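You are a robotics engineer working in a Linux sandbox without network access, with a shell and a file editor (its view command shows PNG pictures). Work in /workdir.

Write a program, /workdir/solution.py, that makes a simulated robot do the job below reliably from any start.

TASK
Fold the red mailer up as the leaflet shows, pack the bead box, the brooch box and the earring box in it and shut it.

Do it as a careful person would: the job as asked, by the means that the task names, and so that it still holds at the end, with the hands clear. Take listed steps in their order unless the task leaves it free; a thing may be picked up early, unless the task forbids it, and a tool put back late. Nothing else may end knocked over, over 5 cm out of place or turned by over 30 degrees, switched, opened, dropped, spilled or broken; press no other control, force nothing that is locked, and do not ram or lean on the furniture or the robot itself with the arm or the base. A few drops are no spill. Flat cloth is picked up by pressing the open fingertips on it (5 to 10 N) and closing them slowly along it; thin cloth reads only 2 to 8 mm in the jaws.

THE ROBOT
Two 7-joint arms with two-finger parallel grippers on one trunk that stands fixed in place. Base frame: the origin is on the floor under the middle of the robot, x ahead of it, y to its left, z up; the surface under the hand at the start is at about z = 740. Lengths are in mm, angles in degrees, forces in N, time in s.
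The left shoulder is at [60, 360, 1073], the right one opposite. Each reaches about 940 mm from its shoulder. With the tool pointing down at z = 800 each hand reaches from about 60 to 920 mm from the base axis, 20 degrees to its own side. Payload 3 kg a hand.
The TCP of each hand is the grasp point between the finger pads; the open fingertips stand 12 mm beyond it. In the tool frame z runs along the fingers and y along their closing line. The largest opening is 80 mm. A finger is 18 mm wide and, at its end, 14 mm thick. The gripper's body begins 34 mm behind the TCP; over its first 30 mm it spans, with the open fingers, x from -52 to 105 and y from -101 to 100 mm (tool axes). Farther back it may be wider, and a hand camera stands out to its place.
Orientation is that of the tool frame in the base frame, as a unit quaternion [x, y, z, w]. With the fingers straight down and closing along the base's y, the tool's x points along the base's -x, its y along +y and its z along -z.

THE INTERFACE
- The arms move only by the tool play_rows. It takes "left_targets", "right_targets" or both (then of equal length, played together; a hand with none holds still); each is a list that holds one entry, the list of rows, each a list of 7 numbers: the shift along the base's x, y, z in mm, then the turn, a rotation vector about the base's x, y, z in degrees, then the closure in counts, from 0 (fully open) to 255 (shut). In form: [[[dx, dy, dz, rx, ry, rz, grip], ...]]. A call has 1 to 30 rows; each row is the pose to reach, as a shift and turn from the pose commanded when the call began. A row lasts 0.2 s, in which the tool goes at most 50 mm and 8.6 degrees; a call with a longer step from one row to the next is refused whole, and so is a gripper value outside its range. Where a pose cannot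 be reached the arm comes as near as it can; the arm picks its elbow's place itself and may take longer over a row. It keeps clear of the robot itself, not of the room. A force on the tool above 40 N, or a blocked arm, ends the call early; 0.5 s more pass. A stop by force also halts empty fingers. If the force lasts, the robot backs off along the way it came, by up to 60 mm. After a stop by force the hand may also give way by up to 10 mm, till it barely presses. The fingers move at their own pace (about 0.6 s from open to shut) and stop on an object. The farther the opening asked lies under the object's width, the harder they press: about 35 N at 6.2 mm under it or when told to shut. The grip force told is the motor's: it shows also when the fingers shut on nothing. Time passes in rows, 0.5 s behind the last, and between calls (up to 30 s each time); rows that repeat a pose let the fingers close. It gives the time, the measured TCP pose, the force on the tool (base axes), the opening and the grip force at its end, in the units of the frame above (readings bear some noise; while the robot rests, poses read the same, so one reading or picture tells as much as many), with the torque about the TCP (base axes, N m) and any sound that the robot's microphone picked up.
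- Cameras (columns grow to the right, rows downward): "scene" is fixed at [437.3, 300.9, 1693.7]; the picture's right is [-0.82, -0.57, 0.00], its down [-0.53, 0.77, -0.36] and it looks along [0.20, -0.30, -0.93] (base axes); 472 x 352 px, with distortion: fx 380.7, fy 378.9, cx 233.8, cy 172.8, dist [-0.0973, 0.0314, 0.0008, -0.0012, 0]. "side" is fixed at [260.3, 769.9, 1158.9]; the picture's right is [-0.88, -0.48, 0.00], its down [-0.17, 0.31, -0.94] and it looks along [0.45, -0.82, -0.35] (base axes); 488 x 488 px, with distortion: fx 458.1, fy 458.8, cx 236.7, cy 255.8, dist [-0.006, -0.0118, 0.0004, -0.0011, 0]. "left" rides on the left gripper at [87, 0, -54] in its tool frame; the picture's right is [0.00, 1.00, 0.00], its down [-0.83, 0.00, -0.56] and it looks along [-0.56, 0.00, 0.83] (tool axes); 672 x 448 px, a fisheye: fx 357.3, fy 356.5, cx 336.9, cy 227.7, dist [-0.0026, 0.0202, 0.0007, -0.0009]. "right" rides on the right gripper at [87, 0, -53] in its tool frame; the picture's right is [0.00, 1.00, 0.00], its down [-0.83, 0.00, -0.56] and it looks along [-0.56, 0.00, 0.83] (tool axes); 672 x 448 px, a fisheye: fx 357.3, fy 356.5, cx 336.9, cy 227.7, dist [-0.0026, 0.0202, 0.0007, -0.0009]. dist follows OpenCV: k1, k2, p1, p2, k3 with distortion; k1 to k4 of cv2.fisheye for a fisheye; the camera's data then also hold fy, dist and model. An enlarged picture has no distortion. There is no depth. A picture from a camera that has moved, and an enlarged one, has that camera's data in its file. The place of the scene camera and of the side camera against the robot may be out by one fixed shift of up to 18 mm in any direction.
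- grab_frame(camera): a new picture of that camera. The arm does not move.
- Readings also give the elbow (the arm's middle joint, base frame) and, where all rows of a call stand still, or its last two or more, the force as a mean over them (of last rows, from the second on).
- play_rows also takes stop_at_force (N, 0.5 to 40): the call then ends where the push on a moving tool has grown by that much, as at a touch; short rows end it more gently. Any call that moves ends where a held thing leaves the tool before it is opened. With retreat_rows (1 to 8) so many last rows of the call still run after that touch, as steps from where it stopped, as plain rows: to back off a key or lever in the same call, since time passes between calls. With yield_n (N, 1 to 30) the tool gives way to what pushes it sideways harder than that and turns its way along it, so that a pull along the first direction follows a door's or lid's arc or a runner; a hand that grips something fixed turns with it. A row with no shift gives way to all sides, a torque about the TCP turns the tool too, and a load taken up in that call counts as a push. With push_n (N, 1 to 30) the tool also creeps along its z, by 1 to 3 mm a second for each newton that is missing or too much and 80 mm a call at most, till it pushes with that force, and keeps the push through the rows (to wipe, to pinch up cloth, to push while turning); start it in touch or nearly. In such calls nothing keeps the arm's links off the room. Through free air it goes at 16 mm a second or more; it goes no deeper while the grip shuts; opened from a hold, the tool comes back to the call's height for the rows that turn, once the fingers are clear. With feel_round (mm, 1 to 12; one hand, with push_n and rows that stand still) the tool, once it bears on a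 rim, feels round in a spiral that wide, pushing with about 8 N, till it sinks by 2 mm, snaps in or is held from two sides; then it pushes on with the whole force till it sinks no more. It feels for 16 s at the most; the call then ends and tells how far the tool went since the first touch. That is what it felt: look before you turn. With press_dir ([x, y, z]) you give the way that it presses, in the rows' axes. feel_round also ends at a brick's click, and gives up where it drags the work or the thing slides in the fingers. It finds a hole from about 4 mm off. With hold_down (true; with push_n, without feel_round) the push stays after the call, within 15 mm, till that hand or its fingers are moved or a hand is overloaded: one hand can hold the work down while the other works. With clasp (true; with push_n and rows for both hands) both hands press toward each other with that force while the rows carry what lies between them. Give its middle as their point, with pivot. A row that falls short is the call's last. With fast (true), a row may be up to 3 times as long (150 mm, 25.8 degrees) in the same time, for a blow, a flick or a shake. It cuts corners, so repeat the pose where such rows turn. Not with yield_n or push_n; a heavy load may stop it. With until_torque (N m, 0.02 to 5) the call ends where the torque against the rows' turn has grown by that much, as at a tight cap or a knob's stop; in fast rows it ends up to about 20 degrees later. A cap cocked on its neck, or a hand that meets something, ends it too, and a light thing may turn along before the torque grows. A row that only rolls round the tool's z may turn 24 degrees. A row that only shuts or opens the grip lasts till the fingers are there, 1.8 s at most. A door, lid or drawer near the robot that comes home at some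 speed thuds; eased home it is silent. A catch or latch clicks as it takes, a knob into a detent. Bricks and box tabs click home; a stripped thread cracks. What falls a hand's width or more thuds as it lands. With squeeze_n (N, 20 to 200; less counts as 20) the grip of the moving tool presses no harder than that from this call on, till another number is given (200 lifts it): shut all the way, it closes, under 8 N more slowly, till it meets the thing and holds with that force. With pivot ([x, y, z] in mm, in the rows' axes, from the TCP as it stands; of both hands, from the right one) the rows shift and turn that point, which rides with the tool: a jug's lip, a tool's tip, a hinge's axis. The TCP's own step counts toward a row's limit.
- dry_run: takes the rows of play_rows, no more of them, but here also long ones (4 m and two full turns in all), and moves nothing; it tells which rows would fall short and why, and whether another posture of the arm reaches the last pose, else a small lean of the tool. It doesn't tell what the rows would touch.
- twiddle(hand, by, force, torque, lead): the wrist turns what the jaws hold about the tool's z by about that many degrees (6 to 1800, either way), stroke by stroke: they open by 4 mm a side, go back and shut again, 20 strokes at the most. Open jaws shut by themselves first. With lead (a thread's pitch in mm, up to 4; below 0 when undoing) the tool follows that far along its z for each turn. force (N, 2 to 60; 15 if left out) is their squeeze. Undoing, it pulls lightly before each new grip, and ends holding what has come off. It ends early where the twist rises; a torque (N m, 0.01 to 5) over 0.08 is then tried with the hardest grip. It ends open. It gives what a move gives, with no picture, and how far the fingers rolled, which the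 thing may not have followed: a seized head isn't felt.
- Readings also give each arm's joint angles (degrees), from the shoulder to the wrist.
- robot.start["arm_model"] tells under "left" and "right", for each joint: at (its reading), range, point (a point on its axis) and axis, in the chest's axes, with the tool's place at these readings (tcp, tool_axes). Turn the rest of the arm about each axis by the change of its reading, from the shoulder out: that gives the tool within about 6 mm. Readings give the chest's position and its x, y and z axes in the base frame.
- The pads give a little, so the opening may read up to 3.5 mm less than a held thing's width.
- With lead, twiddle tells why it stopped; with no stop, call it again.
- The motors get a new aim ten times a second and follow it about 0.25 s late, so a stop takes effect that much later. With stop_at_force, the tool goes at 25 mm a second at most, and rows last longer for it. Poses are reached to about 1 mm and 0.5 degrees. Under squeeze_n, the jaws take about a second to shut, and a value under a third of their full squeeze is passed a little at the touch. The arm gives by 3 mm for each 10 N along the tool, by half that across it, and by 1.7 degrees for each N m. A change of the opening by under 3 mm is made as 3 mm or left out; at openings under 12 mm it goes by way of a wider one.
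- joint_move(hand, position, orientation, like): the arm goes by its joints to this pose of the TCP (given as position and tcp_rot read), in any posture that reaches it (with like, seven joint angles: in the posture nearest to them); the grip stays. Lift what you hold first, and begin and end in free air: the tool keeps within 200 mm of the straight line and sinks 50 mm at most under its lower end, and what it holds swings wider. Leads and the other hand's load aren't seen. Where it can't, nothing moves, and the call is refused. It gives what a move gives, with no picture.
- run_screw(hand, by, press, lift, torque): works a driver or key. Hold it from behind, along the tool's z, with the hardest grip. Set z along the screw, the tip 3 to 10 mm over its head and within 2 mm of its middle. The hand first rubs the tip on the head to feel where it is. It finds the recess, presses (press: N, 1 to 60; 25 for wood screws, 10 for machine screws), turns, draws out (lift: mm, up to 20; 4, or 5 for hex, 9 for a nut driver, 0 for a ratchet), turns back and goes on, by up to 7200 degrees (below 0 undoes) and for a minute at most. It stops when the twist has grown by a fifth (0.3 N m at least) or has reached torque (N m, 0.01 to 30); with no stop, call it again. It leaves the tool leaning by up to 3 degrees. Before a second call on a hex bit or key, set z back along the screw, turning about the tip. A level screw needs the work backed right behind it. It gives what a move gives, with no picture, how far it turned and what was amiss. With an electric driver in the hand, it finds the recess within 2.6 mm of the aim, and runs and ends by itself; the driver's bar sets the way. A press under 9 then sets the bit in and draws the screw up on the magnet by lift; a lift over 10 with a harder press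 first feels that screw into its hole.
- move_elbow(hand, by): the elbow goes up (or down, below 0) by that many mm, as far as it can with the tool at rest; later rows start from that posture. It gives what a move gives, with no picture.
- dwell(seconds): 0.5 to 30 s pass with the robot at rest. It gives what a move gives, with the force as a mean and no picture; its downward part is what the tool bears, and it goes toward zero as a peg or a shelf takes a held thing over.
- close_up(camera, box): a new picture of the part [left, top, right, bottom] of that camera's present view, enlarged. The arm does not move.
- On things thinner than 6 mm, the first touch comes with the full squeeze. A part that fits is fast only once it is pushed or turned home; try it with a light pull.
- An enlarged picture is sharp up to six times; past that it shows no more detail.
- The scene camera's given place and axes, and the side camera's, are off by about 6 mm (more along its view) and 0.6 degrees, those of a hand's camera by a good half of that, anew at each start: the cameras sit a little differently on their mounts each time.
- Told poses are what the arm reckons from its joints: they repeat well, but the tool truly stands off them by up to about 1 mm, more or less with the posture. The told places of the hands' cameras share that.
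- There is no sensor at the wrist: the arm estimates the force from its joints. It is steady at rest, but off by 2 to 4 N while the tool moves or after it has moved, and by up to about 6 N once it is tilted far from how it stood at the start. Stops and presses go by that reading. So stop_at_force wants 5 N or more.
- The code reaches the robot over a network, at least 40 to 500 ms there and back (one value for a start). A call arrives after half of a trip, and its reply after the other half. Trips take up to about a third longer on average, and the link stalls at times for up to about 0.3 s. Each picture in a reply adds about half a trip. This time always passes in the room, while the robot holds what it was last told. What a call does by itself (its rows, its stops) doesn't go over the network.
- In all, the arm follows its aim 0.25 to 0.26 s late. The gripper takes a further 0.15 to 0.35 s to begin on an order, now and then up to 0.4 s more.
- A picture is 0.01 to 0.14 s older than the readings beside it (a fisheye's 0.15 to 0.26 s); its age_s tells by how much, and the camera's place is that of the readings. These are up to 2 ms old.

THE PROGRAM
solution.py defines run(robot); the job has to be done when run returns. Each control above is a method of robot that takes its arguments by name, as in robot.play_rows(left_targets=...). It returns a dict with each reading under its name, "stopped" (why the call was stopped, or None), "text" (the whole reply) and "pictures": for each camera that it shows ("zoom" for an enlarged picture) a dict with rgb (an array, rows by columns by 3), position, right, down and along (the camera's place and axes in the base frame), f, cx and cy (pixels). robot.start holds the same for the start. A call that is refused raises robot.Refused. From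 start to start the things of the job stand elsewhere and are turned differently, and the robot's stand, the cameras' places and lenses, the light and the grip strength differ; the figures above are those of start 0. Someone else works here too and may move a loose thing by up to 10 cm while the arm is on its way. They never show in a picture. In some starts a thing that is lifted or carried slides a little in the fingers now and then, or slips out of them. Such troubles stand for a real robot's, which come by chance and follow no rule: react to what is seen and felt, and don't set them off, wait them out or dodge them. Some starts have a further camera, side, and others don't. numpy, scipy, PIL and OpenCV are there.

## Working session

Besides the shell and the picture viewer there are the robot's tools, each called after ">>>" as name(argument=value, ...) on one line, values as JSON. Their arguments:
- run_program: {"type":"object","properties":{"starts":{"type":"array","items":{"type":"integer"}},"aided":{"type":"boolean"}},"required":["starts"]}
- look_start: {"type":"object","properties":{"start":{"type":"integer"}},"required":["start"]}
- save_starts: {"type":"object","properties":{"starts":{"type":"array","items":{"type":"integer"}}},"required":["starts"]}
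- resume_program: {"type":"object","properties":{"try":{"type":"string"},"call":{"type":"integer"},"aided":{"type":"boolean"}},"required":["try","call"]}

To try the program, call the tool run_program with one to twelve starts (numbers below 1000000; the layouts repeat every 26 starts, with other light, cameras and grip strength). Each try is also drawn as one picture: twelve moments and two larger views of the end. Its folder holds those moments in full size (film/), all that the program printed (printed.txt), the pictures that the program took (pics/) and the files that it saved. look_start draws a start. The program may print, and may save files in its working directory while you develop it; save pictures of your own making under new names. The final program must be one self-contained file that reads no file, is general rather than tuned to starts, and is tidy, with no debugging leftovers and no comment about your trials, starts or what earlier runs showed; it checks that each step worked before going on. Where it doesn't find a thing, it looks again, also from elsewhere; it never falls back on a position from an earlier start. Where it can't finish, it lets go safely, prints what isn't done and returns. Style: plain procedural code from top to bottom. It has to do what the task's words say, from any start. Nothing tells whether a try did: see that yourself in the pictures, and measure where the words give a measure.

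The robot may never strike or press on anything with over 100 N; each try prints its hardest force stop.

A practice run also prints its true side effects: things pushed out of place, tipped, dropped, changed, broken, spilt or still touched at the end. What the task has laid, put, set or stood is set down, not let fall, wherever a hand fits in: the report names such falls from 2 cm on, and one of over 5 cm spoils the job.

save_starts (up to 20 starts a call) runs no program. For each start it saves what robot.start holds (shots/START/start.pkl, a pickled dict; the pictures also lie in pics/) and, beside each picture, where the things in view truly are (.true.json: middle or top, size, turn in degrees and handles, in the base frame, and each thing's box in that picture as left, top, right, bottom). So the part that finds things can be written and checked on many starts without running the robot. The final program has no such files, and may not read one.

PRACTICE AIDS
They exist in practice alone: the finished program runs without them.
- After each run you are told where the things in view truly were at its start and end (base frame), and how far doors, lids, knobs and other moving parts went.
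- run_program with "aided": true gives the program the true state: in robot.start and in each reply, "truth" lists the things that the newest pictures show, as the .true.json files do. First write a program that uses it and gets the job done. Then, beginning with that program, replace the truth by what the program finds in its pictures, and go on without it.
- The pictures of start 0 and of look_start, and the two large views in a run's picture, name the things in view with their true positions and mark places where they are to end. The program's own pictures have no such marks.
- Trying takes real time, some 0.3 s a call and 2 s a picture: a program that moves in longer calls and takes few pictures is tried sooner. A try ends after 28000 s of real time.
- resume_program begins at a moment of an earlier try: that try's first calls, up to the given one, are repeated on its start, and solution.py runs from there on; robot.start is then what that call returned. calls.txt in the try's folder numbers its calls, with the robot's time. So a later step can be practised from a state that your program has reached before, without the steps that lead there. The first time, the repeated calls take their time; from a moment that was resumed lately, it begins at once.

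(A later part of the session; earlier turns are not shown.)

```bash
        for pitch in (0, 10, -10, 20, -20, 30, 38):
            axes = turn(H, roll) @ turn(V, pitch) @ DOWN
            position = centre - 9 * axes[:, 2]
            fingers = centre + np.outer((-1, 1), axes[:, 1]) * (width / 2 + 16)
            body = in_mailer(position + vec((0, 101, -50), (0, -101, -50), (100, 0, -50)) @ axes.T)
            cost = abs(pitch) + 0.08 * abs(roll) + 50 * (abs(roll - ROLL_MIDDLE[LEFT]) > 155)
            cost += 3 * max(0, 20 - min(spare_reach(LEFT, position - back * axes[:, 2], axes[:, 2]) for back in (0, 60)))
            cost += sum(3 * max(0, 42 - np.linalg.norm(fingers - other, axis=1).min()) for other in others)
            cost += 100 * np.any((np.abs(body[:, 0]) < 150) & (np.abs(body[:, 1]) < 95))
            choices.append((cost, position, axes))
    _, position, axes = min(choices, key=lambda choice: choice[0])
    return position, axes, width + 16


def pick_up_box(name):
    """Take a box with the left hand. Gives the box's corners in the tool's frame."""
    for _ in range(3):
        position, axes, width = box_grip(boxes[name])
        seen = find_boxes(photograph(LEFT, (position - 60 * axes[:, 2], axes, 80), high=130))
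        require(name in seen, f'the {name} is no longer where it was')
        shift = np.linalg.norm(box_frame(seen[name])[0] - box_frame(boxes[name])[0])
        boxes.update(seen)
        if shift < 12:
            break
    position, axes, width = grip = box_grip(boxes[name])
    move(LEFT, shifted(grip, 22 * H))
    move(LEFT, shifted(grip, -14 * H), step=3, touch=7)
    position = measured(LEFT)[0]
    require(position[2] < grip[0][2] + 2, f'the fingers landed on something beside the {name}')
    centre = vec(*box_frame(boxes[name])[0][:2], position[2] + 12 * axes[2, 2] - 7 * abs(axes[2, 0]) + BOX_HEIGHT / 2)
    position = position + 4 * H
    move(LEFT, (position, axes, None))
    jaws(LEFT, 0)
    require(abs(opening(LEFT) + 1 - BOX_SIZE[name][1]) < 4, f'the {name} is not in the jaws')
    half = vec(*BOX_SIZE[name], BOX_HEIGHT) / 2
    level = np.column_stack([np.cross(axes[:, 1], H), axes[:, 1], H])
    corners = np.array([half * (x, y, z) for x in (-1, 1) for y in (-1, 1) for z in (-1, 1)]) @ level.T
    return (corners + centre - position) @ axes


def set_box_in(name, corners):
    """Set the held box down in its place in the row. The hand leans at the ends to clear the side walls."""
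    end, width = BOX_PLACE[name], BOX_SIZE[name][1]
    hand = from_top(-15 * end)
    around_tips = (corners - 12 * H) @ tool_axes(*hand).T
    u = end * (62.5 - width / 2) if end else (BOX_SIZE['bead box'][1] - BOX_SIZE['earring box'][1]) / 2
    v = -4
    lowest = max(CARD + 0.5 - around_tips[:, 2].min(), 12 if end else 21.5)
    crossing = RIM + 14 - around_tips[:, 2].min()
    move(LEFT, shifted(aim[LEFT], 20 * H), step=15, loaded=True)
    travel(LEFT, tips(vec(-220, -20, crossing), *hand), tips(vec(u - 4 * end, v, crossing), *hand),
           high=crossing + 12, step=30, loaded=True)
    move(LEFT, tips(vec(u - 3 * end, v, lowest + 24), *hand), step=12, loaded=True)
    move(LEFT, tips(vec(u, v, lowest), *hand), step=4, touch=8, loaded=True)
    require(opening(LEFT) > width - 6, f'the {name} has left the jaws')
    jaws(LEFT, width + 6)
    move(LEFT, tips(vec(u - 3 * end, v, 45), *hand), tips(vec(u - 5 * end, v, 100), *hand), step=15)


def area_inside():
    """How much of the mailer's floor is covered with things, as the left hand sees it from above."""
    view = photograph(LEFT, tips(vec(-20, -15, 165), *from_top(-10), 80), high=170)
    foreign, seen = from_above(view, 'foreign', CARD + BOX_HEIGHT)
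    u, v, _ = np.moveaxis(in_mailer(np.dstack([MAP_X, MAP_Y, MAP_X])), -1, 0)
    covered = cv2.morphologyEx(np.uint8((foreign > 0) & seen), cv2.MORPH_CLOSE, np.ones((3, 3)))
    return covered[(np.abs(u) < 78) & (np.abs(v) < 46)].sum() * CELL ** 2


def pack_box(name):
    if search_box(name):
        corners = pick_up_box(name)
        del boxes[name]
        set_box_in(name, corners)
    area = area_inside()
    park(LEFT)
    require(area - known['packed area'] > 0.5 * np.prod(BOX_SIZE[name]), f'the {name} is not seen in the mailer')
    known['packed area'] = area


# ---------------------------------------------------------------- the lid

def lid_lean(h):
    """How far behind the back wall's crease the upright lid stands at that height."""
    return WALL * cos(known['back']) + (h - HINGE) * cos(known['back'] + known['lid'])


def on_tuck(lid, tuck, r, outside=0):
    """The point r along the tuck and so far outside it, with the lid and the tuck at these angles."""
    return vec(0, HALF_DEPTH - LID * sin(lid) - r * sin(lid + tuck) + outside * cos(lid + tuck),
               HINGE + LID * cos(lid) + r * cos(lid + tuck) + outside * sin(lid + tuck))


def crease_tuck():
    """Bend the tuck forward. It must keep some spring, to bear on the front wall when the lid is shut."""
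    lean = lid_lean(190) * V

    def grip(angle, back=0, width=None):
        point = on_tuck(0, angle, 31 + back * cos(55)) + lean - U * (46 + back * sin(55))
        return tips(point, (V * sin(angle) - H * cos(angle)) * cos(55) + U * sin(55),
                    H * cos(angle) - V * sin(angle), width)

    start = known['tuck']
    travel(LEFT, grip(start, 55, 64), high=240)
    move(LEFT, grip(start), step=15)
    jaws(LEFT, 0)
    require(1.2 < opening(LEFT) < 6, 'the tuck is not in the jaws')
    move(LEFT, *map(grip, np.linspace(start, 80, 9)), step=8, swing=5)
    wait(4)
    move(LEFT, *map(grip, (70, 60, 50, 44)), step=8, swing=5)
    jaws(LEFT, 30)
    move(LEFT, grip(44, 60))
    known['tuck'] = 44


def fold_wing(side):
    """Push a wing of the lid square, then squeeze it nearly flat on the lid so that it stays turned in."""
    lid, hand = HALF_DEPTH + lid_lean(128), from_side(side, 6)

    def pushing(angle, clear=0):
        behind = CARD / 2 + clear
        point = vec(side * (77 + 43 * cos(angle) + behind * sin(angle)), lid - 43 * sin(angle) + behind * cos(angle), 128)
        return tips(point, *hand, 0, -V, 14)

    def around(u, before, behind):
        return tips(vec(side * u, lid + (behind - before) / 2, 128), *hand, before + behind)

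    travel(side, shifted(pushing(0, 14), side * 45 * U), high=130)
    move(side, pushing(0, 14), step=20)
    move(side, *map(pushing, (0, 10, 20, 32, 45, 60, 75, 90)), step=6)
    squeeze = [(78.5, 34, 24)] * 3 + [(70, 34, 20), (64, 34, 8), (55, 32, 3), (48, 24, 1.4)] + [(45, 11.6, 1.4)] * 2
    move(side, *[around(*place) for place in squeeze], step=5)
    wait(8)
    move(side, around(48, 24, 4), around(55, 34, 8), around(85, 34, 8), around(150, 34, 8), step=12)
    known[f'{NAME[side]} wing'] = 97


def prepare_lid():
    """While the right hand holds the front wall, the left one creases the tuck and the left wing."""
    look(LEFT, 'lid')
    park(LEFT)
    pinch_front(RIGHT, 90)
    look(LEFT, 'lid')
    if known['tuck'] < 30:
        crease_tuck()
    if known['left wing'] < 86:
        fold_wing(LEFT)
    look(LEFT, 'tuck', 'left wing')
    require(known['tuck'] > 30, 'the tuck does not stay bent')
    require(known['left wing'] > 86, 'the left wing does not stay in')
    park(LEFT)
    jaws(RIGHT, 30)
    move(RIGHT, front_grip(RIGHT, 90, r=74), shifted(front_grip(RIGHT, 90, r=74), vec(30, -70, 10)))
    park(RIGHT)


def hold_left_wall():
    pose = tips(vec(-82, 0, RIM + 9), *from_side(LEFT, 8), 56)
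    travel(LEFT, shifted(pose, vec(-53, 0, 6)), high=130)
    move(LEFT, shifted(pose, 4 * H), step=12)
    press_down(LEFT, pose, -0.15 * H, 28, force(LEFT)[2])


def shut_lid():
    """Span the tuck and the lid with the jaws, and lead the tuck in behind the front wall."""
    hinge, lean = vec(0, HALF_DEPTH, HINGE), lid_lean(164)

    def span(front_pad, tilt, width):
        across = V * cos(tilt) + H * sin(tilt)
        return tips(front_pad + across * width / 2, V * sin(tilt) - H * cos(tilt), U, width)

    def leading(lid, tuck, tilt, gap=0):
        point = on_tuck(lid, tuck, 35, CARD / 2)
        return span(point, tilt, (CARD / 2 + gap - (point - hinge) @ (V * cos(lid) + H * sin(lid))) / cos(lid - tilt))

    def easing(lid, r, low, width):
        point = hinge + r * (H * cos(lid) - V * sin(lid)) + CARD / 2 * (V * cos(lid) + H * sin(lid))
        tilt = np.degrees(np.arcsin((point[2] - low) / width))
        return span(point - width * (V * cos(tilt) + H * sin(tilt)), tilt, width)

    travel(RIGHT, span(vec(0, 31 + lean, 222), 0, 64), high=240)
    poses = [span(vec(0, v + lean * share, h), 0, 64)
             for v, share, h in ((31, 1, 198), (20.5, 1, 181), (17.5, 0.9, 165), (18, 0.7, 155))]
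    poses += [leading(5, 112, 0, 12), leading(15, 115, 4, 2), leading(30, 115, 10), leading(45, 115, 16),
              leading(55, 114, 20), leading(63, 112, 20)]
    for pose in poses:
        move(RIGHT, pose, step=7)
    for pose in (easing(67, 53, 72, 60), easing(75, 55, 70, 62), easing(83, 58, 68, 62)):
        move(RIGHT, pose, step=5)
    lift_off(LEFT, vec(-80, 0, 2))
    move(RIGHT, span(vec(0, -66, 67), 0, 62), span(vec(0, -66, 65), 0, 62), step=3)
    wait(4)
    move(RIGHT, span(vec(0, -66, 72), 0, 62), step=3)
    move(RIGHT, span(vec(0, -66, 150), 0, 62))
    known.update({'lid': 90, 'tuck': 89})


def shut_mailer():
    """While the left hand holds the left wall, the right one creases the right wing and shuts the lid."""
    if known['lid'] < 85:
        hold_left_wall()
        look(RIGHT, 'lid')
        if known['right wing'] < 86:
            fold_wing(RIGHT)
            look(RIGHT, 'right wing', 'lid')
            require(known['right wing'] > 86, 'the right wing does not stay in')
        shut_lid()
    park(LEFT)
    look(RIGHT, 'lid')
    park(RIGHT)
    require(known['lid'] > 85, 'the lid does not stay shut')


# ---------------------------------------------------------------- the job

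def recover():
    """After a trouble: let go, see how the mailer stands now, and bring it back if it has left the workplace."""
    back_off()
    if 'workplace' not in known:
        return
    look_afresh()
    strayed = np.abs(vec(known['x'], known['y'], known['yaw']) - known['workplace']) > (20, 20, 5)
    if known['back'] > 25 and strayed.any():
        pinch_front(LEFT, max(CARRY_ANGLE, known['front']), 35, 18)
        carry_to_workplace()
        let_go_of_front(LEFT, 50)
        park(LEFT)
        look(RIGHT, 'front')
        park(RIGHT)


def achieve(step, *arguments):
    """Do a step, up to four times. Tells whether it worked."""
    for attempt in range(4):
        try:
            if attempt:
                recover()
            step(*arguments)
            return True
        except (Trouble, robot.Refused) as trouble:
            print(f'Trouble: {trouble}.')
    return False


def begin(given_robot):
    global robot
    robot = given_robot
    latest.update(robot.start)
    aim.update({side: (*measured(side), opening(side)) for side in NAME})
    boxes.clear()
    known.clear()
    known.update(dict.fromkeys(CREASES + mount_keys(LEFT) + mount_keys(RIGHT) + ['x', 'y', 'packed area'], 0.0))
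    known.update(yaw=-90.0, z=TABLE, found=False)


def run(given_robot):
    begin(given_robot)
    steps = [('finding the mailer', find_blank),
             ('starting the front and back walls', start_folding),
             ('the front and back walls and the right ears', stand_ends_up, RIGHT),
             ('the left ears', stand_ends_up, LEFT),
             ('the right wall', build_side_wall, RIGHT),
             ('the left wall', build_side_wall, LEFT),
             *[(f'packing the {name}', pack_box, name) for name in BOX_PLACE],
             ('the tuck and the left wing', prepare_lid),
             ('shutting the lid', shut_mailer)]
    while steps and achieve(*steps[0][1:]):
        steps.pop(0)
    if steps:
        try:
            back_off()
        except (Trouble, robot.Refused) as trouble:
            print(f'Trouble while letting go: {trouble}.')
        print('Not done: ' + '; '.join(step[0] for step in steps) + '.')
    else:
        print('The mailer is folded, packed and shut.')
E
python - <<'E'
s=open('/workdir/src/p1.py').read()
s=s.replace("RED = 0.19 ","HINGE = 64.4        # height of the lid's crease on the upright back wall\nLID = 99.4          # from that crease to the tuck's\nCARRY_ANGLE = 70    # of the front wall while the mailer is carried by it\nTABLE = 740.0       # the table's height, till a finger has felt it\nRED = 0.19 ")
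s=s.replace("TRAY_WIDTH = 125 ","BOX_PLACE = {'bead box': LEFT, 'earring box': RIGHT, 'brooch box': 0}\nTRAY_WIDTH = 125 ")
s=s.replace("# The hands' farthest","""POSE_DOUBTS = {'x': 10, 'y': 10, 'yaw': 3}
CAMERA_MOUNT = (87, 0, -54)
ROLL_MIDDLE = {LEFT: -80, RIGHT: 70}

# The hands' farthest""")
s=s.replace("latest = {}     # the robot's newest readings\n","latest = {}     # the robot's newest readings\nsounds = []     # the clicks heard lately\n")
s=s.replace("A pose is a pair of a position and a rotation matrix; a third entry, where there is one, is the opening.","A hand's pose is a position, a rotation matrix and the opening of the jaws (None leaves it as it is).")
s=s.replace("(RIGHT, (15, 236, 203), (32, 222, 301))","(RIGHT, (15, 245, 172), (32, 238, 270))")
open('/workdir/src/p1.py','w').write(s)
s=open('/workdir/src/p2.py').read()
a=s.index('def plan_carry')
s=s[:a]+'''def choose_workplace():
    """The place and turn of the mailer where both arms reach it, the table bears it and nothing is in the way."""
    to_things, to_edge = known['maps']
    hands = [(side * u, v, 0) for side in NAME for u, v in ((245, -70), (245, -20), (245, 30), (200, 80))]
    bearing = [(-90, -55, 0), (90, -55, 0), (-190, 0, 0), (190, 0, 0), (70, 160, 0)]
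    places = vec(*[(x, y, yaw) for x in range(525, 640, 5) for y in range(-280, -60, 5) for yaw in (-92, -95, -98)])
    cost = 0.03 * np.linalg.norm(places[:, :2] - (565, -185), axis=1) + 0.1 * np.abs(places[:, 2] + 95)
    cost += intrusion(to_things, places, BLANK, 15) + 0.03 * intrusion(to_things, places, BLANK, 70)
    cost += intrusion(to_things, places, hands, 10)
    cost += 0.7 * intrusion(to_edge, places, bearing, 20) + 0.1 * intrusion(to_edge, places, bearing, 50)
    for side, tip, behind in FARTHEST:
        tip, behind = placed(places, [tip, behind]).transpose(1, 0, 2)
        cost += 2 * np.maximum(12 - spare_reach(side, tip - 12 * unit(tip - behind), unit(tip - behind)), 0)
    return places[cost.argmin()]


def choose_route():
    """Places of the mailer on a way to the workplace that bends round the things on the table."""
    start, goal = vec(known['x'], known['y'], known['yaw']), known['workplace']
    start[2] = goal[2] + wrapped(start[2] - goal[2])
    shares = np.linspace(0, 1, 13)[1:, None]
    routes = []
    for bend in [vec(x, y, 0) for x in range(-60, 61, 20) for y in range(-60, 61, 20)]:
        route = start + (goal - start) * shares + bend * sin(180 * shares)
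        routes.append((intrusion(known['maps'][0], route, BLANK, 15).mean() + 0.02 * np.linalg.norm(bend), route))
    return min(routes, key=lambda entry: entry[0])[1]
'''
open('/workdir/src/p2.py','w').write(s)
s=open('/workdir/src/p1.py').read()
s=s.replace("BORDERS = {","BLANK = np.vstack([points[::4] for points, _ in OUTLINES.values()])\nBORDERS = {")
open('/workdir/src/p1.py','w').write(s)
E
cat > ../dev/loc.py <<'E'
"""the final-style program on the local stand-in, with truth in place of pictures"""
import sim,sys,pickle,re,numpy as np,time
g={}; exec(''.join(open(f'/workdir/src/{f}.py').read() for f in('p1','p2','p3','p4')),g); globals().update(g)
def tname(n): return 'red mailer '+{'front':'front wall','back':'back wall','tuck':'tuck flap'}.get(n,re.sub(r'(left|right) wall$',r'\1 outer wall',n).replace(' wing',' lid wing'))
AB={n:''.join(w[0] for w in n.split()).capitalize() if ' ' in n else n[0].upper() if n in('front','back') else n for n in CREASES}
R={}; REC=[]; STAGE=['']
def truth(): return {t['name']:t for t in R['r'].reply()['truth']}
def state(tag):
    T=truth(); m=T['red mailer']; print(f"{tag} t{latest['clock']:.0f} M{np.round(in_mailer(m['centre'])).astype(int).tolist()} y{m['yaw']:.0f} "+' '.join(f"{AB[n]}={T[tname(n)]['now']:.0f}" for n in CREASES if abs(T[tname(n)]['now'])>3.5),flush=True)
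def sync():
    T=truth(); m=T['red mailer']; known.update(x=m['centre'][0],y=m['centre'][1],yaw=m['yaw'],**{n:T[tname(n)]['now'] for n in CREASES})
def photograph(side,pose,high=150): travel(side,pose,pose,pose,high=high,rough=True); aim[side]=(*measured(side),80)
def look(side,*names): g['view_mailer'](side); state('  look '+','.join(names)); sync()
def find_boxes(v):
    r=R['r']; o={}
    for i,n in enumerate(R['boxes']):
        b=r.d.body(f'box{i}'); p=b.xpos*1000; M=b.xmat.reshape(3,3)
        if np.abs(in_mailer(p)[:2]).max()>95: o[n]=dict(name=n,x=p[0],y=p[1],z=p[2]+5,yaw=np.degrees(np.arctan2(M[1,0],M[0,0])))
    return o
def area_inside():
    photograph(LEFT, tips(vec(-20, -15, 165), *from_top(-10), 80), high=170); print('  ',[np.round(in_mailer(R['r'].d.body(f'box{i}').xpos*1000),1).tolist() for i in range(len(R['boxes']))]); return 2000*(3-len(find_boxes(0)))
g.update(photograph=photograph,look=look,confirm_place=look,look_afresh=sync,find_boxes=find_boxes,area_inside=area_inside)
class Rob(sim.Robot):
    def play_rows(s,stop_at_force=None,**k):
        if stop_at_force:
            key=next(iter(k)); h=key[:-8]; rows=np.array(k[key][0]); f0=s.force(h); prev=np.zeros(7)
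            for i,row in enumerate(rows):
                d=row-prev; d[6]=row[6]; prev=row; r=sim.Robot.play_rows(s,**{key:[[d]]})
                if np.linalg.norm(s.force(h)-f0)>stop_at_force:
                    s.cmd[h]=(s.d.body(h).xpos*1000,s.cmd[h][1]); s.aim(h,*s.cmd[h]); s.run(0.2); return s.reply(f'stopped in row {i+1} touch')
            return r
        r=sim.Robot.play_rows(s,**k)
        if r['text']!='clock': print('   !',sys._getframe(2).f_code.co_name,sys._getframe(3).f_code.co_name,r['text'].replace('\n',' ')[:200])
        return r
at0=g['as_targets']
def as_targets(side,rows):
    f=sys._getframe(2); names=[]
    while f: names.append(f.f_code.co_name); f=f.f_back
    for p,a,w in rows: REC.append((STAGE[0],[n for n in names if n not in('travel','photograph','jaws')][0],side,in_mailer(p),mailer_frame()[1].T@a))
    return at0(side,rows)
g['as_targets']=as_targets
def setup(c,yaw,work,bx=(),ik=True):
    R['boxes']=[b[0] for b in bx]; R['r']=r=Rob(c,yaw,ik=ik,boxes=[(b[1],b[2],BOX_SIZE[b[0]]) for b in bx]); begin(r); sync(); known.update(found=True,workplace=vec(*work),maps=(np.full(MAP_X.shape,200,np.float32),)*2); boxes.update(find_boxes(0))
    move(RIGHT,(vec(400,-560,1050),DOWN,80)); move(LEFT,(vec(470,330,1070),DOWN,80)); return r
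def do(code):
    STAGE[0]=code; print(code,flush=True)
    try: exec(code,g)
    except g['Trouble'] as t: print('TROUBLE',t)
STEPS=['start_folding()','stand_ends_up(RIGHT)','stand_ends_up(LEFT)','build_side_wall(RIGHT)','build_side_wall(LEFT)',"pack_box('bead box')","pack_box('earring box')","pack_box('brooch box')",'prepare_lid()','shut_mailer()']
def keep(f): pickle.dump((R['r'].state(),dict(known),dict(aim),dict(boxes)),open(f,'wb'))
def back(f):
    x,k,a,b=pickle.load(open(f,'rb')); R['r'].restore(x); known.update(k); aim.update(a); boxes.clear(); boxes.update(b); latest.update(R['r'].start)
BX=[('bead box',(564,173),173),('brooch box',(580,250),168),('earring box',(596,326),164)]
if __name__=='__main__':
    r=setup((593,-130),-87,(570,-180,-95),BX); a,b=map(int,sys.argv[1:3])
    if a: back(f'st{a}.pkl')
    for i in range(a,b): do(STEPS[i]); keep(f'st{i+1}.pkl')
    if a==0 and b==10: pickle.dump(REC,open('rec2.pkl','wb'))
E
cd ../dev; time python loc.py 0 10
```

```text
start_folding()
  look  t14 M[0, 0, 1] y-87 
  look front t37 M[0, 1, 1] y-87 F=35
  look  t54 M[-1, 1, 1] y-94 F=69
  look back,front t98 M[2, 11, 1] y-96 F=48 B=42
stand_ends_up(RIGHT)
  look  t106 M[0, 0, 1] y-96 F=48 B=42
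  look back t140 M[0, -8, 1] y-98 F=48 B=83
  look front t164 M[0, 6, 1] y-96 F=83 B=83
  look right front ear,right back ear,front,back t210 M[-1, 1, 1] y-96 F=83 B=84 Rfe=77 Rbe=75
stand_ends_up(LEFT)
  look  t228 M[0, 0, 1] y-96 F=83 B=84 Rfe=77 Rbe=75
  look left front ear,left back ear,front,back t273 M[1, 1, 1] y-96 F=83 B=84 Lfe=77 Lbe=75 Rfe=77 Rbe=75
build_side_wall(RIGHT)
  look  t284 M[0, 0, 1] y-96 F=83 B=84 Lfe=77 Lbe=75 Rfe=77 Rbe=75
  look right wall,back t320 M[1, 0, 3] y-96 F=90 B=83 Lfe=77 Lbe=75 Rfe=85 Rbe=79 Rw=47
   ! roll_flap build_side_wall hands near 13 ('blk', 'body')
   ! roll_flap build_side_wall hands near 12 ('blk', 'body')
   ! roll_flap build_side_wall hands near 12 ('blk', 'body')
   ! roll_flap build_side_wall hands near 16 ('blk', 'body') hit {'right wall top/right body': 3.1}
   ! roll_flap build_side_wall hands near 18 ('blk', 'body') hit {'right wall top/right body': 6.6}
   ! roll_flap build_side_wall hands near 21 ('blk', 'body') hit {'right wall top/right body': 3.6}
   ! roll_flap build_side_wall click right hands near 23 ('blk', 'body') hit {'right wall top/right body': 6.6}
   ! roll_flap build_side_wall hands near 24 ('blk', 'body')
  look right wall,front,back t352 M[-1, 0, 1] y-96 F=85 B=84 Lfe=77 Lbe=75 Rfe=89 Rbe=89 Rw=90 Rwt=90 Riw=90
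build_side_wall(LEFT)
  look  t355 M[0, 0, 1] y-96 F=85 B=84 Lfe=77 Lbe=75 Rfe=89 Rbe=89 Rw=90 Rwt=90 Riw=90
  look left wall,back t389 M[-3, 0, 9] y-96 F=90 B=84 Lfe=85 Lbe=80 Lw=46 Rfe=89 Rbe=89 Rw=90 Rwt=90 Riw=90
   ! roll_flap build_side_wall hands near 12 ('body', 'blk')
   ! roll_flap build_side_wall hands near 9 ('body', 'blk')
   ! roll_flap build_side_wall hands near 10 ('body', 'blk')
   ! roll_flap build_side_wall hands near 15 ('body', 'blk') hit {'left wall top/left body': 2.9}
   ! roll_flap build_side_wall hands near 15 ('body', 'blk') hit {'left wall top/left body': 3.6}
   ! roll_flap build_side_wall hands near 16 ('body', 'blk') hit {'left wall top/left body': 5.2}
   ! roll_flap build_side_wall click left hands near 20 ('body', 'blk') hit {'left wall top/left body': 3.6}
   ! roll_flap build_side_wall hands near 23 ('body', 'blk')
  look left wall,front,back t421 M[5, 1, 1] y-95 F=88 B=85 Lfe=89 Lbe=89 Lw=90 Lwt=90 Liw=90 Rfe=89 Rbe=89 Rw=90 Rwt=90 Riw=90
pack_box('bead box')
   [[-46.0, -4.9, 10.7], [-386.0, -100.0, 8.0], [-470.6, -100.7, 8.0]]
pack_box('earring box')
   [[-45.4, -3.0, 10.7], [-382.6, -104.4, 8.0], [43.9, -5.0, 10.7]]
pack_box('brooch box')
   [[-46.3, -2.3, 10.7], [-2.2, -5.0, 10.7], [43.0, -2.6, 10.7]]
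prepare_lid()
  look lid t526 M[-1, 10, 1] y-89 F=86 B=84 Lfe=89 Lbe=89 Lw=90 Lwt=90 Liw=90 Rfe=89 Rbe=89 Rw=90 Rwt=90 Riw=90
  look lid t538 M[0, 0, 1] y-89 F=90 B=84 Lfe=89 Lbe=89 Lw=90 Lwt=90 Liw=90 Rfe=89 Rbe=89 Rw=89 Rwt=90 Riw=90
   ! fold_wing prepare_lid hit {'lid/right body': 1.8, 'right lid wing/right body': 0.2}
   ! fold_wing prepare_lid hit {'lid/right body': 1.7, 'right lid wing/right body': 1.1}
  look tuck,left wing t589 M[1, 0, 1] y-89 F=90 B=85 tuck=46 Lfe=89 Lbe=89 Lw=90 Lwt=90 Liw=90 Lw=89 Rfe=89 Rbe=89 Rw=90 Rwt=90 Riw=90
shut_mailer()
  look lid t610 M[0, 1, 1] y-88 F=87 B=85 tuck=46 Lfe=89 Lbe=89 Lw=90 Lwt=91 Liw=90 Lw=89 Rfe=89 Rbe=89 Rw=90 Rwt=90 Riw=90
  look right wing,lid t644 M[0, 1, 1] y-88 F=86 B=85 tuck=46 Lfe=89 Lbe=89 Lw=89 Lwt=91 Liw=89 Lw=89 Rfe=89 Rbe=89 Rw=90 Rwt=90 Riw=90 Rw=91
  look lid t680 M[-1, 3, 1] y-87 F=84 B=91 lid=88 tuck=90 Lfe=89 Lbe=89 Lw=90 Lwt=90 Liw=90 Lw=89 Rfe=89 Rbe=89 Rw=90 Rwt=90 Riw=90 Rw=91
real	3m36.065s
user	3m35.876s
sys	0m0.196s
```

```bash
cd /workdir; ls; ls dev src; wc src/*; cat src/p1.py
```

```text
dev
pics
runs
shots
solution.py
src
start0
v
dev:
A.pkl
B.pkl
bik.py
e1.py
e10.py
e2.py
e3.py
e4.py
e5.py
e6.py
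e7.py
e8.py
e9.py
env.py
kin.py
l1.py
l10.py
l11.py
l2.py
l3.py
l4.py
l4b.py
l5.py
l6.py
l7.py
l8.py
l9.py
last.sh
lib0.py
lib1.py
loc.py
mk.sh
rec.pkl
rec.py
rec2.pkl
s1.py
s2.py
s3.py
scan.pkl
scan.py
scan2.py
sim.py
st1.pkl
st10.pkl
st2.pkl
st3.pkl
st4.pkl
st5.pkl
st6.pkl
st7.pkl
st8.pkl
st9.pkl
t.py
t1.py
t2.py
t3.py
t4.py
t5.py
t6.py
top.py
u1.py
u1_good026.py
vt.py
vt1.py
vt10.py
vt11.py
vt2.py
vt3.py
vt4.py
vt5.py
vt6.py
vt7.py
vt8.py
vt9.py

src:
p1.py
p2.py
p3.py
p4.py
  362  2304 16606 src/p1.py
  149  1053  7873 src/p2.py
  173   891  7337 src/p3.py
  638  3848 28608 src/p4.py
 1322  8096 60424 total
"""Fold the red mailer, pack the three jewellery boxes in it and shut it.

Lengths are in mm, angles in degrees, forces in N. The mailer has a frame of its own: the origin lies on
the table under the middle of the base panel, u runs to the right along the long side, v toward the lid
and h upward. A side is +1 (right) or -1 (left); each hand works on its own side of the mailer.
A hand's pose is a position, a rotation matrix and the opening of the jaws (None leaves it as it is).
"""
import re

import cv2
import numpy as np
from scipy.optimize import least_squares
from scipy.spatial.transform import Rotation

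LEFT, RIGHT = -1, 1
NAME = {LEFT: 'left', RIGHT: 'right'}
U, V, H = np.eye(3)

CARD = 2.7          # thickness of the card
HALF_DEPTH = 51.5   # from the middle of the base to the creases of the front and back walls
HALF_WIDTH = 88.3   # the same for the side walls
WALL = 63.0         # from the foot of a wall to its top
RIM = 65.7          # top of the folded side walls
HINGE = 64.4        # height of the lid's crease on the upright back wall
LID = 99.4          # from that crease to the tuck's
CARRY_ANGLE = 70    # of the front wall while the mailer is carried by it
TABLE = 740.0       # the table's height, till a finger has felt it
RED = 0.19          # the least redness of the card in a picture
BOX_HEIGHT = 16.0
BOX_SIZE = {'bead box': (55.0, 36.0), 'earring box': (50.0, 40.0), 'brooch box': (46.0, 46.0)}
BOX_PLACE = {'bead box': LEFT, 'earring box': RIGHT, 'brooch box': 0}
TRAY_WIDTH = 125    # of the board under the boxes, which has the table's colour

POSE_DOUBTS = {'x': 10, 'y': 10, 'yaw': 3}
CAMERA_MOUNT = (87, 0, -54)
ROLL_MIDDLE = {LEFT: -80, RIGHT: 70}

# The hands' farthest poses in the work: the side, the fingertips and a point on the tool's axis behind them.
FARTHEST = ((LEFT, (-35, 43, 141), (-66, 65, 234)), (LEFT, (-44, -4, 100), (-18, -4, 197)),
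            (LEFT, (-120, 95, 128), (-219, 95, 138)), (RIGHT, (15, 245, 172), (32, 238, 270)))

robot = None
known = {}      # what the pictures have told: the mailer's pose, its creases' angles, the cameras' errors
boxes = {}      # name: where that box was last seen
aim = {}        # side: the pose and opening last commanded
latest = {}     # the robot's newest readings
sounds = []     # the clicks heard lately


class Trouble(Exception):
    """A step did not go as planned."""


# ---------------------------------------------------------------- geometry

def vec(*values):
    return np.array(values, float)


def unit(v):
    return np.asarray(v, float) / np.linalg.norm(v, axis=-1, keepdims=True)


def sin(a):
    return np.sin(np.radians(a))


def cos(a):
    return np.cos(np.radians(a))


def turn(axis, a):
    return cv2.Rodrigues(np.radians(a) * np.asarray(axis, float))[0]


def wrapped(a, period=360):
    return (a + period / 2) % period - period / 2


def tool_axes(z, x):
    z = unit(z)
    x = unit(x - z * (x @ z))
    return np.column_stack([x, np.cross(z, x), z])


DOWN = tool_axes(-H, -U)


def mailer_frame():
    return vec(known['x'], known['y'], known['z']), turn(H, known['yaw'])


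def in_room(point):
    origin, axes = mailer_frame()
    return origin + axes @ point


def in_mailer(point):
    origin, axes = mailer_frame()
    return (point - origin) @ axes


# ---------------------------------------------------------------- the mailer's panels

def rectangle(u0, u1, v0, v1):
    return [(u0, v0), (u1, v0), (u1, v1), (u0, v1)]


def describe_panels():
    """For each panel of the flat blank: its parent, a point and the axis of its crease, and its outline."""
    tuck = [(72.7, 214), (72.7, 249.5), (69.3, 261), (61.5, 269.2), (50, 272.2)]
    ear = [(85, 55.2), (128, 55.2), (132.5, 59), (132.5, 97), (106.5, 111.3), (85, 112.6)]
    wing = [(77, 117.5), (92.5, 121), (106.4, 129.6), (118.7, 142.4), (131, 160), (131.3, 189.3), (77, 208.8)]
    panels = {
        'base': (None, None, None, rectangle(-HALF_WIDTH, HALF_WIDTH, -HALF_DEPTH, HALF_DEPTH)),
        'front': ('base', -HALF_DEPTH * V, -U, rectangle(-85, 85, -114.5, -HALF_DEPTH)),
        'back': ('base', HALF_DEPTH * V, U, rectangle(-85, 85, HALF_DEPTH, 114.6)),
        'lid': ('back', 114.6 * V, U, rectangle(-77, 77, 114.6, 214)),
        'tuck': ('lid', 214 * V, U, tuck + [(-u, v) for u, v in tuck[::-1]]),
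    }
    for side, name in NAME.items():
        for part, parent, outline in (
                ('front ear', 'front', [(u, -v) for u, v in ear]),
                ('back ear', 'back', ear),
                ('wall', 'base', rectangle(HALF_WIDTH, 151.3, -53, 53)),
                ('wall top', f'{name} wall', rectangle(151.3, 158.2, -48.8, 48.8)),
                ('inner wall', f'{name} wall top', [(158.2, -48.8), (219.4, -45.9), (219.4, 45.9), (158.2, 48.8)]),
                ('wing', 'lid', wing)):
            panels[f'{name} {part}'] = (parent, side * outline[0][0] * U, -side * V,
                                        [(side * u, v) for u, v in outline])
    return panels


def sample_outline(corners, spacing):
    """Points along a convex outline, and the outward normal at each."""
    corners = np.array([(u, v, 0) for u, v in corners], float)
    points, normals = [], []
    for a, b in zip(corners, np.roll(corners, -1, 0)):
        normal = unit(np.cross(b - a, H))
        count = max(1, int(np.linalg.norm(b - a) / spacing))
        points += [a + (b - a) * (k + 1) / (count + 1) for k in range(count)]
        normals += [normal * np.sign(normal @ (a - corners.mean(0)))] * count
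    return np.array(points), np.array(normals)


def on_crease(name, points):
    """Which points of a panel's outline lie on a crease; the others lie on a cut edge."""
    lines = [panel[1:3] for other, panel in PANELS.items() if other != 'base' and name in (other, panel[0])]
    return np.any([np.abs((points - point) @ np.cross(axis, H)) < 0.1 for point, axis in lines], axis=0)


PANELS = describe_panels()
CREASES = [name for name in PANELS if name != 'base']
OUTLINES = {name: sample_outline(panel[3], 4) for name, panel in PANELS.items()}
BLANK = np.vstack([points[::4] for points, _ in OUTLINES.values()])
BORDERS = {name: sample_outline(panel[3], 1000) for name, panel in PANELS.items()}


def panel_poses(state):
    """Where each panel stands in the room, as an offset and a rotation of the flat blank."""
    poses = {'base': (vec(state['x'], state['y'], state['z'] + CARD / 2), turn(H, state['yaw']))}
    for name in CREASES:
        parent, point, axis, _ = PANELS[name]
        offset, axes = poses[parent]
        fold = turn(axis, state[name])
        poses[name] = (offset + axes @ (point - fold @ point), axes @ fold)
    return poses


def first_hit(poses, eye, points):
    """How far along each ray from the eye to a point the first panel lies; 1 is at the point itself."""
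    nearest = np.full(len(points), np.inf)
    for name, (offset, axes) in poses.items():
        start, rays = (eye - offset) @ axes, (points - eye) @ axes
        share = (np.sign(start[2]) * CARD / 2 - start[2]) / (rays[:, 2] + 1e-9)
        on_border, normals = BORDERS[name]
        inside = ((start + share[:, None] * rays) @ normals.T <= (on_border * normals).sum(1)).all(1)
        nearest = np.where(inside & (share > 0), np.minimum(nearest, share), nearest)
    return nearest


# ---------------------------------------------------------------- pictures

def mount_keys(side):
    return [f'{NAME[side]} camera {k}' for k in range(6)]


def make_view(side, picture):
    """A hand camera's picture with the colour measures that the searches use.

    Darkness and coolness are told against the wood; foreign is positive where neither wood nor card shows."""
    rgb = cv2.GaussianBlur(np.asarray(picture['rgb'], np.float32), (0, 0), 0.6)
    red, green, blue = cv2.split(rgb)
    view = dict(picture, side=side, colour=rgb)
    view['axes'] = np.column_stack([picture['right'], picture['down'], picture['along']])
    view['redness'] = (red - green) / (red + green + 12)
    view['red level'] = red - 1.15 * green
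    warmth = (red - blue) / (red + green + blue + 30)
    wood = (view['redness'] < 0.13) & (green > 70) & (warmth > 0.04)
    view['darkness'] = 1 - red / np.float32(np.median(np.append(red[wood], 150)))
    view['coolness'] = np.float32(np.percentile(np.append(warmth[wood], 0.12), 75)) - 0.065 - warmth
    view['foreign'] = np.maximum(view['coolness'], np.minimum(view['darkness'] - 0.55, RED - view['redness']))
    return view


def camera_pose(view, state):
    error = np.array([state[key] for key in mount_keys(view['side'])])
    return view['position'] + view['axes'] @ error[:3], view['axes'] @ turn(error[3:], 1)


def project(view, state, points):
    eye, axes = camera_pose(view, state)
    seen = (points - eye) @ axes
    radius = np.hypot(seen[..., 0], seen[..., 1]) + 1e-9
    angle = np.arctan2(radius, seen[..., 2])
    bent = angle * (1 + sum(k * angle ** (2 * n + 2) for n, k in enumerate(view['dist'])))
    return seen[..., :2] * (bent / radius)[..., None] * [view['f'], view['fy']] + [view['cx'], view['cy']]


def in_sight(view, pixels):
    """Which pixels lie in the picture and clear of the hand's own open fingers."""
    column, row = pixels[..., 0], pixels[..., 1]
    height, width = view['colour'].shape[:2]
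    fingers = (row > 0.69 * height) & (np.abs(column - view['cx']) > 0.14 * width)
    return (column > 4) & (column < width - 5) & (row > 4) & (row < 0.92 * height) & ~fingers


def pick_up_pixels(image, pixels):
    pixels = pixels.astype(np.float32)
    return cv2.remap(image, pixels[..., 0], pixels[..., 1], cv2.INTER_LINEAR, borderMode=cv2.BORDER_REPLICATE)


def find_edges(level, belongs, pixels, normals, reach):
    """Search along each normal for the fall in level where the picture belongs stops being positive.

    Gives the offsets in pixels and which searches found such a place."""
    if not len(pixels):
        return np.zeros(0), np.zeros(0, bool)
    offsets = np.arange(-reach - 3, reach + 3.1, 0.5)
    line = pixels[:, None] + normals[:, None] * offsets[:, None]
    profile, inside = pick_up_pixels(level, line), pick_up_pixels(belongs, line) > 0
    step = np.roll(profile, 2, 1) - np.roll(profile, -2, 1)
    likely = np.roll(inside, 4, 1) & ~(np.roll(inside, -2, 1) & np.roll(inside, -4, 1))
    likely &= (step >= np.roll(step, 1, 1)) & (step >= np.roll(step, -1, 1)) & (np.abs(offsets) <= reach)
    score = np.maximum(step, 0) * likely * np.exp(-(offsets / reach) ** 2)
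    best, rows = score.argmax(1), np.arange(len(pixels))
    before, peak, after = (step[rows, best + k] for k in (-1, 0, 1))
    fraction = (after - before) / (2 * np.maximum(2 * peak - before - after, 1e-6))
    return offsets[best] + 0.5 * fraction, score[rows, best] > 0


def outline_in_view(name, pose, eye):
    """A panel's outline as it shows from the eye: its points on the blank and in the room, the way outward
    across the line of sight, and the width that the card's brown core shows at each."""
    offset, axes = pose
    flat, outward = OUTLINES[name]
    rays = unit(flat - (eye - offset) @ axes)
    across = unit(np.cross(np.cross(H, outward), rays))
    across *= np.sign((across * outward).sum(1, keepdims=True))
    rounded = on_crease(name, flat)
    face = flat - H * np.sign(rays[:, 2:]) * CARD / 2
    flat = np.where(rounded[:, None], flat + across * CARD / 2, face)
    core = -CARD * (outward * rays).sum(1) * ~rounded
    notch = (name == 'front') & (np.abs(flat[:, 0]) < 14) & ~rounded
    use = (np.abs(rays[:, 2]) > 0.1) & ~notch
    columns = (np.full(len(flat), name), flat, offset + flat @ axes.T, offset + (face - outward) @ axes.T,
               across @ axes.T, np.cross(H, outward) @ axes.T, core)
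    return [column[use] for column in columns]


def mailer_edges(view, state, reach, names=PANELS):
    """Match the panels' outlines with the borders of red in the picture.

    Gives, for every outline point that ought to show: its panel, its place on the blank, the pixel found
    for it, the outline's normal in the picture and whether the search found anything."""
    poses = panel_poses(state)
    eye = camera_pose(view, state)[0]
    parts = [outline_in_view(name, poses[name], eye) for name in names]
    panel, flat, points, inner, across, along, core = (np.concatenate(column) for column in zip(*parts))
    distance = np.linalg.norm(points - eye, axis=1)
    across = across * distance[:, None] / view['f']
    pixels = project(view, state, points)
    normals = unit(project(view, state, points + along) - pixels)[:, ::-1] * [1, -1]
    normals *= np.sign((normals * (project(view, state, points + across) - pixels)).sum(1, keepdims=True))
    unhidden = first_hit(poses, eye, inner) > 1 - 1.5 / distance
    skyline = np.all([np.isinf(first_hit(poses, eye, points + k * across)) for k in (2.5, 6)], axis=0)
    use = unhidden & (skyline | (core > 2 * distance / view['f'])) & in_sight(view, pixels)
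    offsets, found = find_edges(view['red level'], view['redness'] - RED, pixels[use], normals[use], reach)
    return panel[use], flat[use], pixels[use] + normals[use] * offsets[:, None], normals[use], found


def adjust(state, doubts, misses):
    """Change the entries named in doubts, each within about its doubt, till the misses in pixels are least."""
    keys = list(doubts)
    start, scale = np.array([state[key] for key in keys]), np.array([doubts[key] for key in keys])

    def changed(step):
        return {**state, **dict(zip(keys, start + step * scale))}

    def residuals(step):
        miss = misses(changed(step))
        return np.concatenate([np.sign(miss) * np.sqrt(np.log1p(miss ** 2)), step])

    return changed(least_squares(residuals, np.zeros(len(keys)), method='lm', max_nfev=12 * len(keys)).x)


def fit_mailer(views, state, doubts, reaches):
    """Fit the model to the pictures, searching ever nearer. Gives the state and the share of edges found."""
    for reach in reaches:
        matches = [mailer_edges(view, state, reach) for view in views]
        share = np.concatenate([match[4] for match in matches] + [np.zeros(20)]).mean()
        matches = [[column[match[4]] for column in match[:4]] for match in matches]
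        members = [{name: match[0] == name for name in set(match[0])} for match in matches]

        def misses(trial):
            poses, result = panel_poses(trial), []
            for view, (_, flat, pixels, normals), member in zip(views, matches, members):
                points = np.empty_like(flat)
                for name, rows in member.items():
                    points[rows] = poses[name][0] + flat[rows] @ poses[name][1].T
                result.append(((project(view, trial, points) - pixels) * normals).sum(1))
            return np.concatenate(result) / max(0.7, reach / 4)

        state = adjust(state, doubts, misses)
    return state, share


# ---------------------------------------------------------------- the table seen from above

CELL = 3.0
MAP_X, MAP_Y = np.meshgrid(np.arange(250, 1150, CELL), np.arange(-750, 600, CELL), indexing='ij')


def from_above(view, key, height=0):
    """One measure of the picture laid out on the table's plane, and where it was seen."""
    pixels = project(view, known, np.dstack([MAP_X, MAP_Y, np.full_like(MAP_X, known['z'] + height)]))
    return pick_up_pixels(view[key], pixels), in_sight(view, pixels)


def to_cells(points):
    """Room points as OpenCV's (column, row) on the map."""
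    return np.stack([points[..., 1] - MAP_Y[0, 0], points[..., 0] - MAP_X[0, 0]], -1) / CELL


def search_blank(views):
    """The place and turn where the flat blank's shape best covers the red on the table, and how well."""
    evidence = np.zeros(MAP_X.shape, np.float32)
    for view in views:
        redness, seen = from_above(view, 'redness')
        evidence += seen * np.where(redness > RED, 1, -1)
    evidence = cv2.copyMakeBorder(np.sign(evidence), 100, 100, 100, 100, cv2.BORDER_CONSTANT)
    results = []
    for yaw in range(-180, 180, 3):
        shape = np.zeros((201, 201), np.float32)
        for panel in PANELS.values():
            corners = np.array(panel[3]) @ turn(H, yaw)[:2, :2].T
            cv2.fillConvexPoly(shape, np.int32(np.round(corners[:, ::-1] / CELL + 100)), 1)
        shape = 2 * shape - cv2.dilate(shape, np.ones((15, 15)))
        _, best, _, (column, row) = cv2.minMaxLoc(cv2.matchTemplate(evidence, shape, cv2.TM_CCORR))
        results.append((best / np.abs(shape).sum(), MAP_X[row, column], MAP_Y[row, column], yaw))
    quality, x, y, yaw = max(results)
    return {'x': x, 'y': y, 'yaw': yaw}, quality
```

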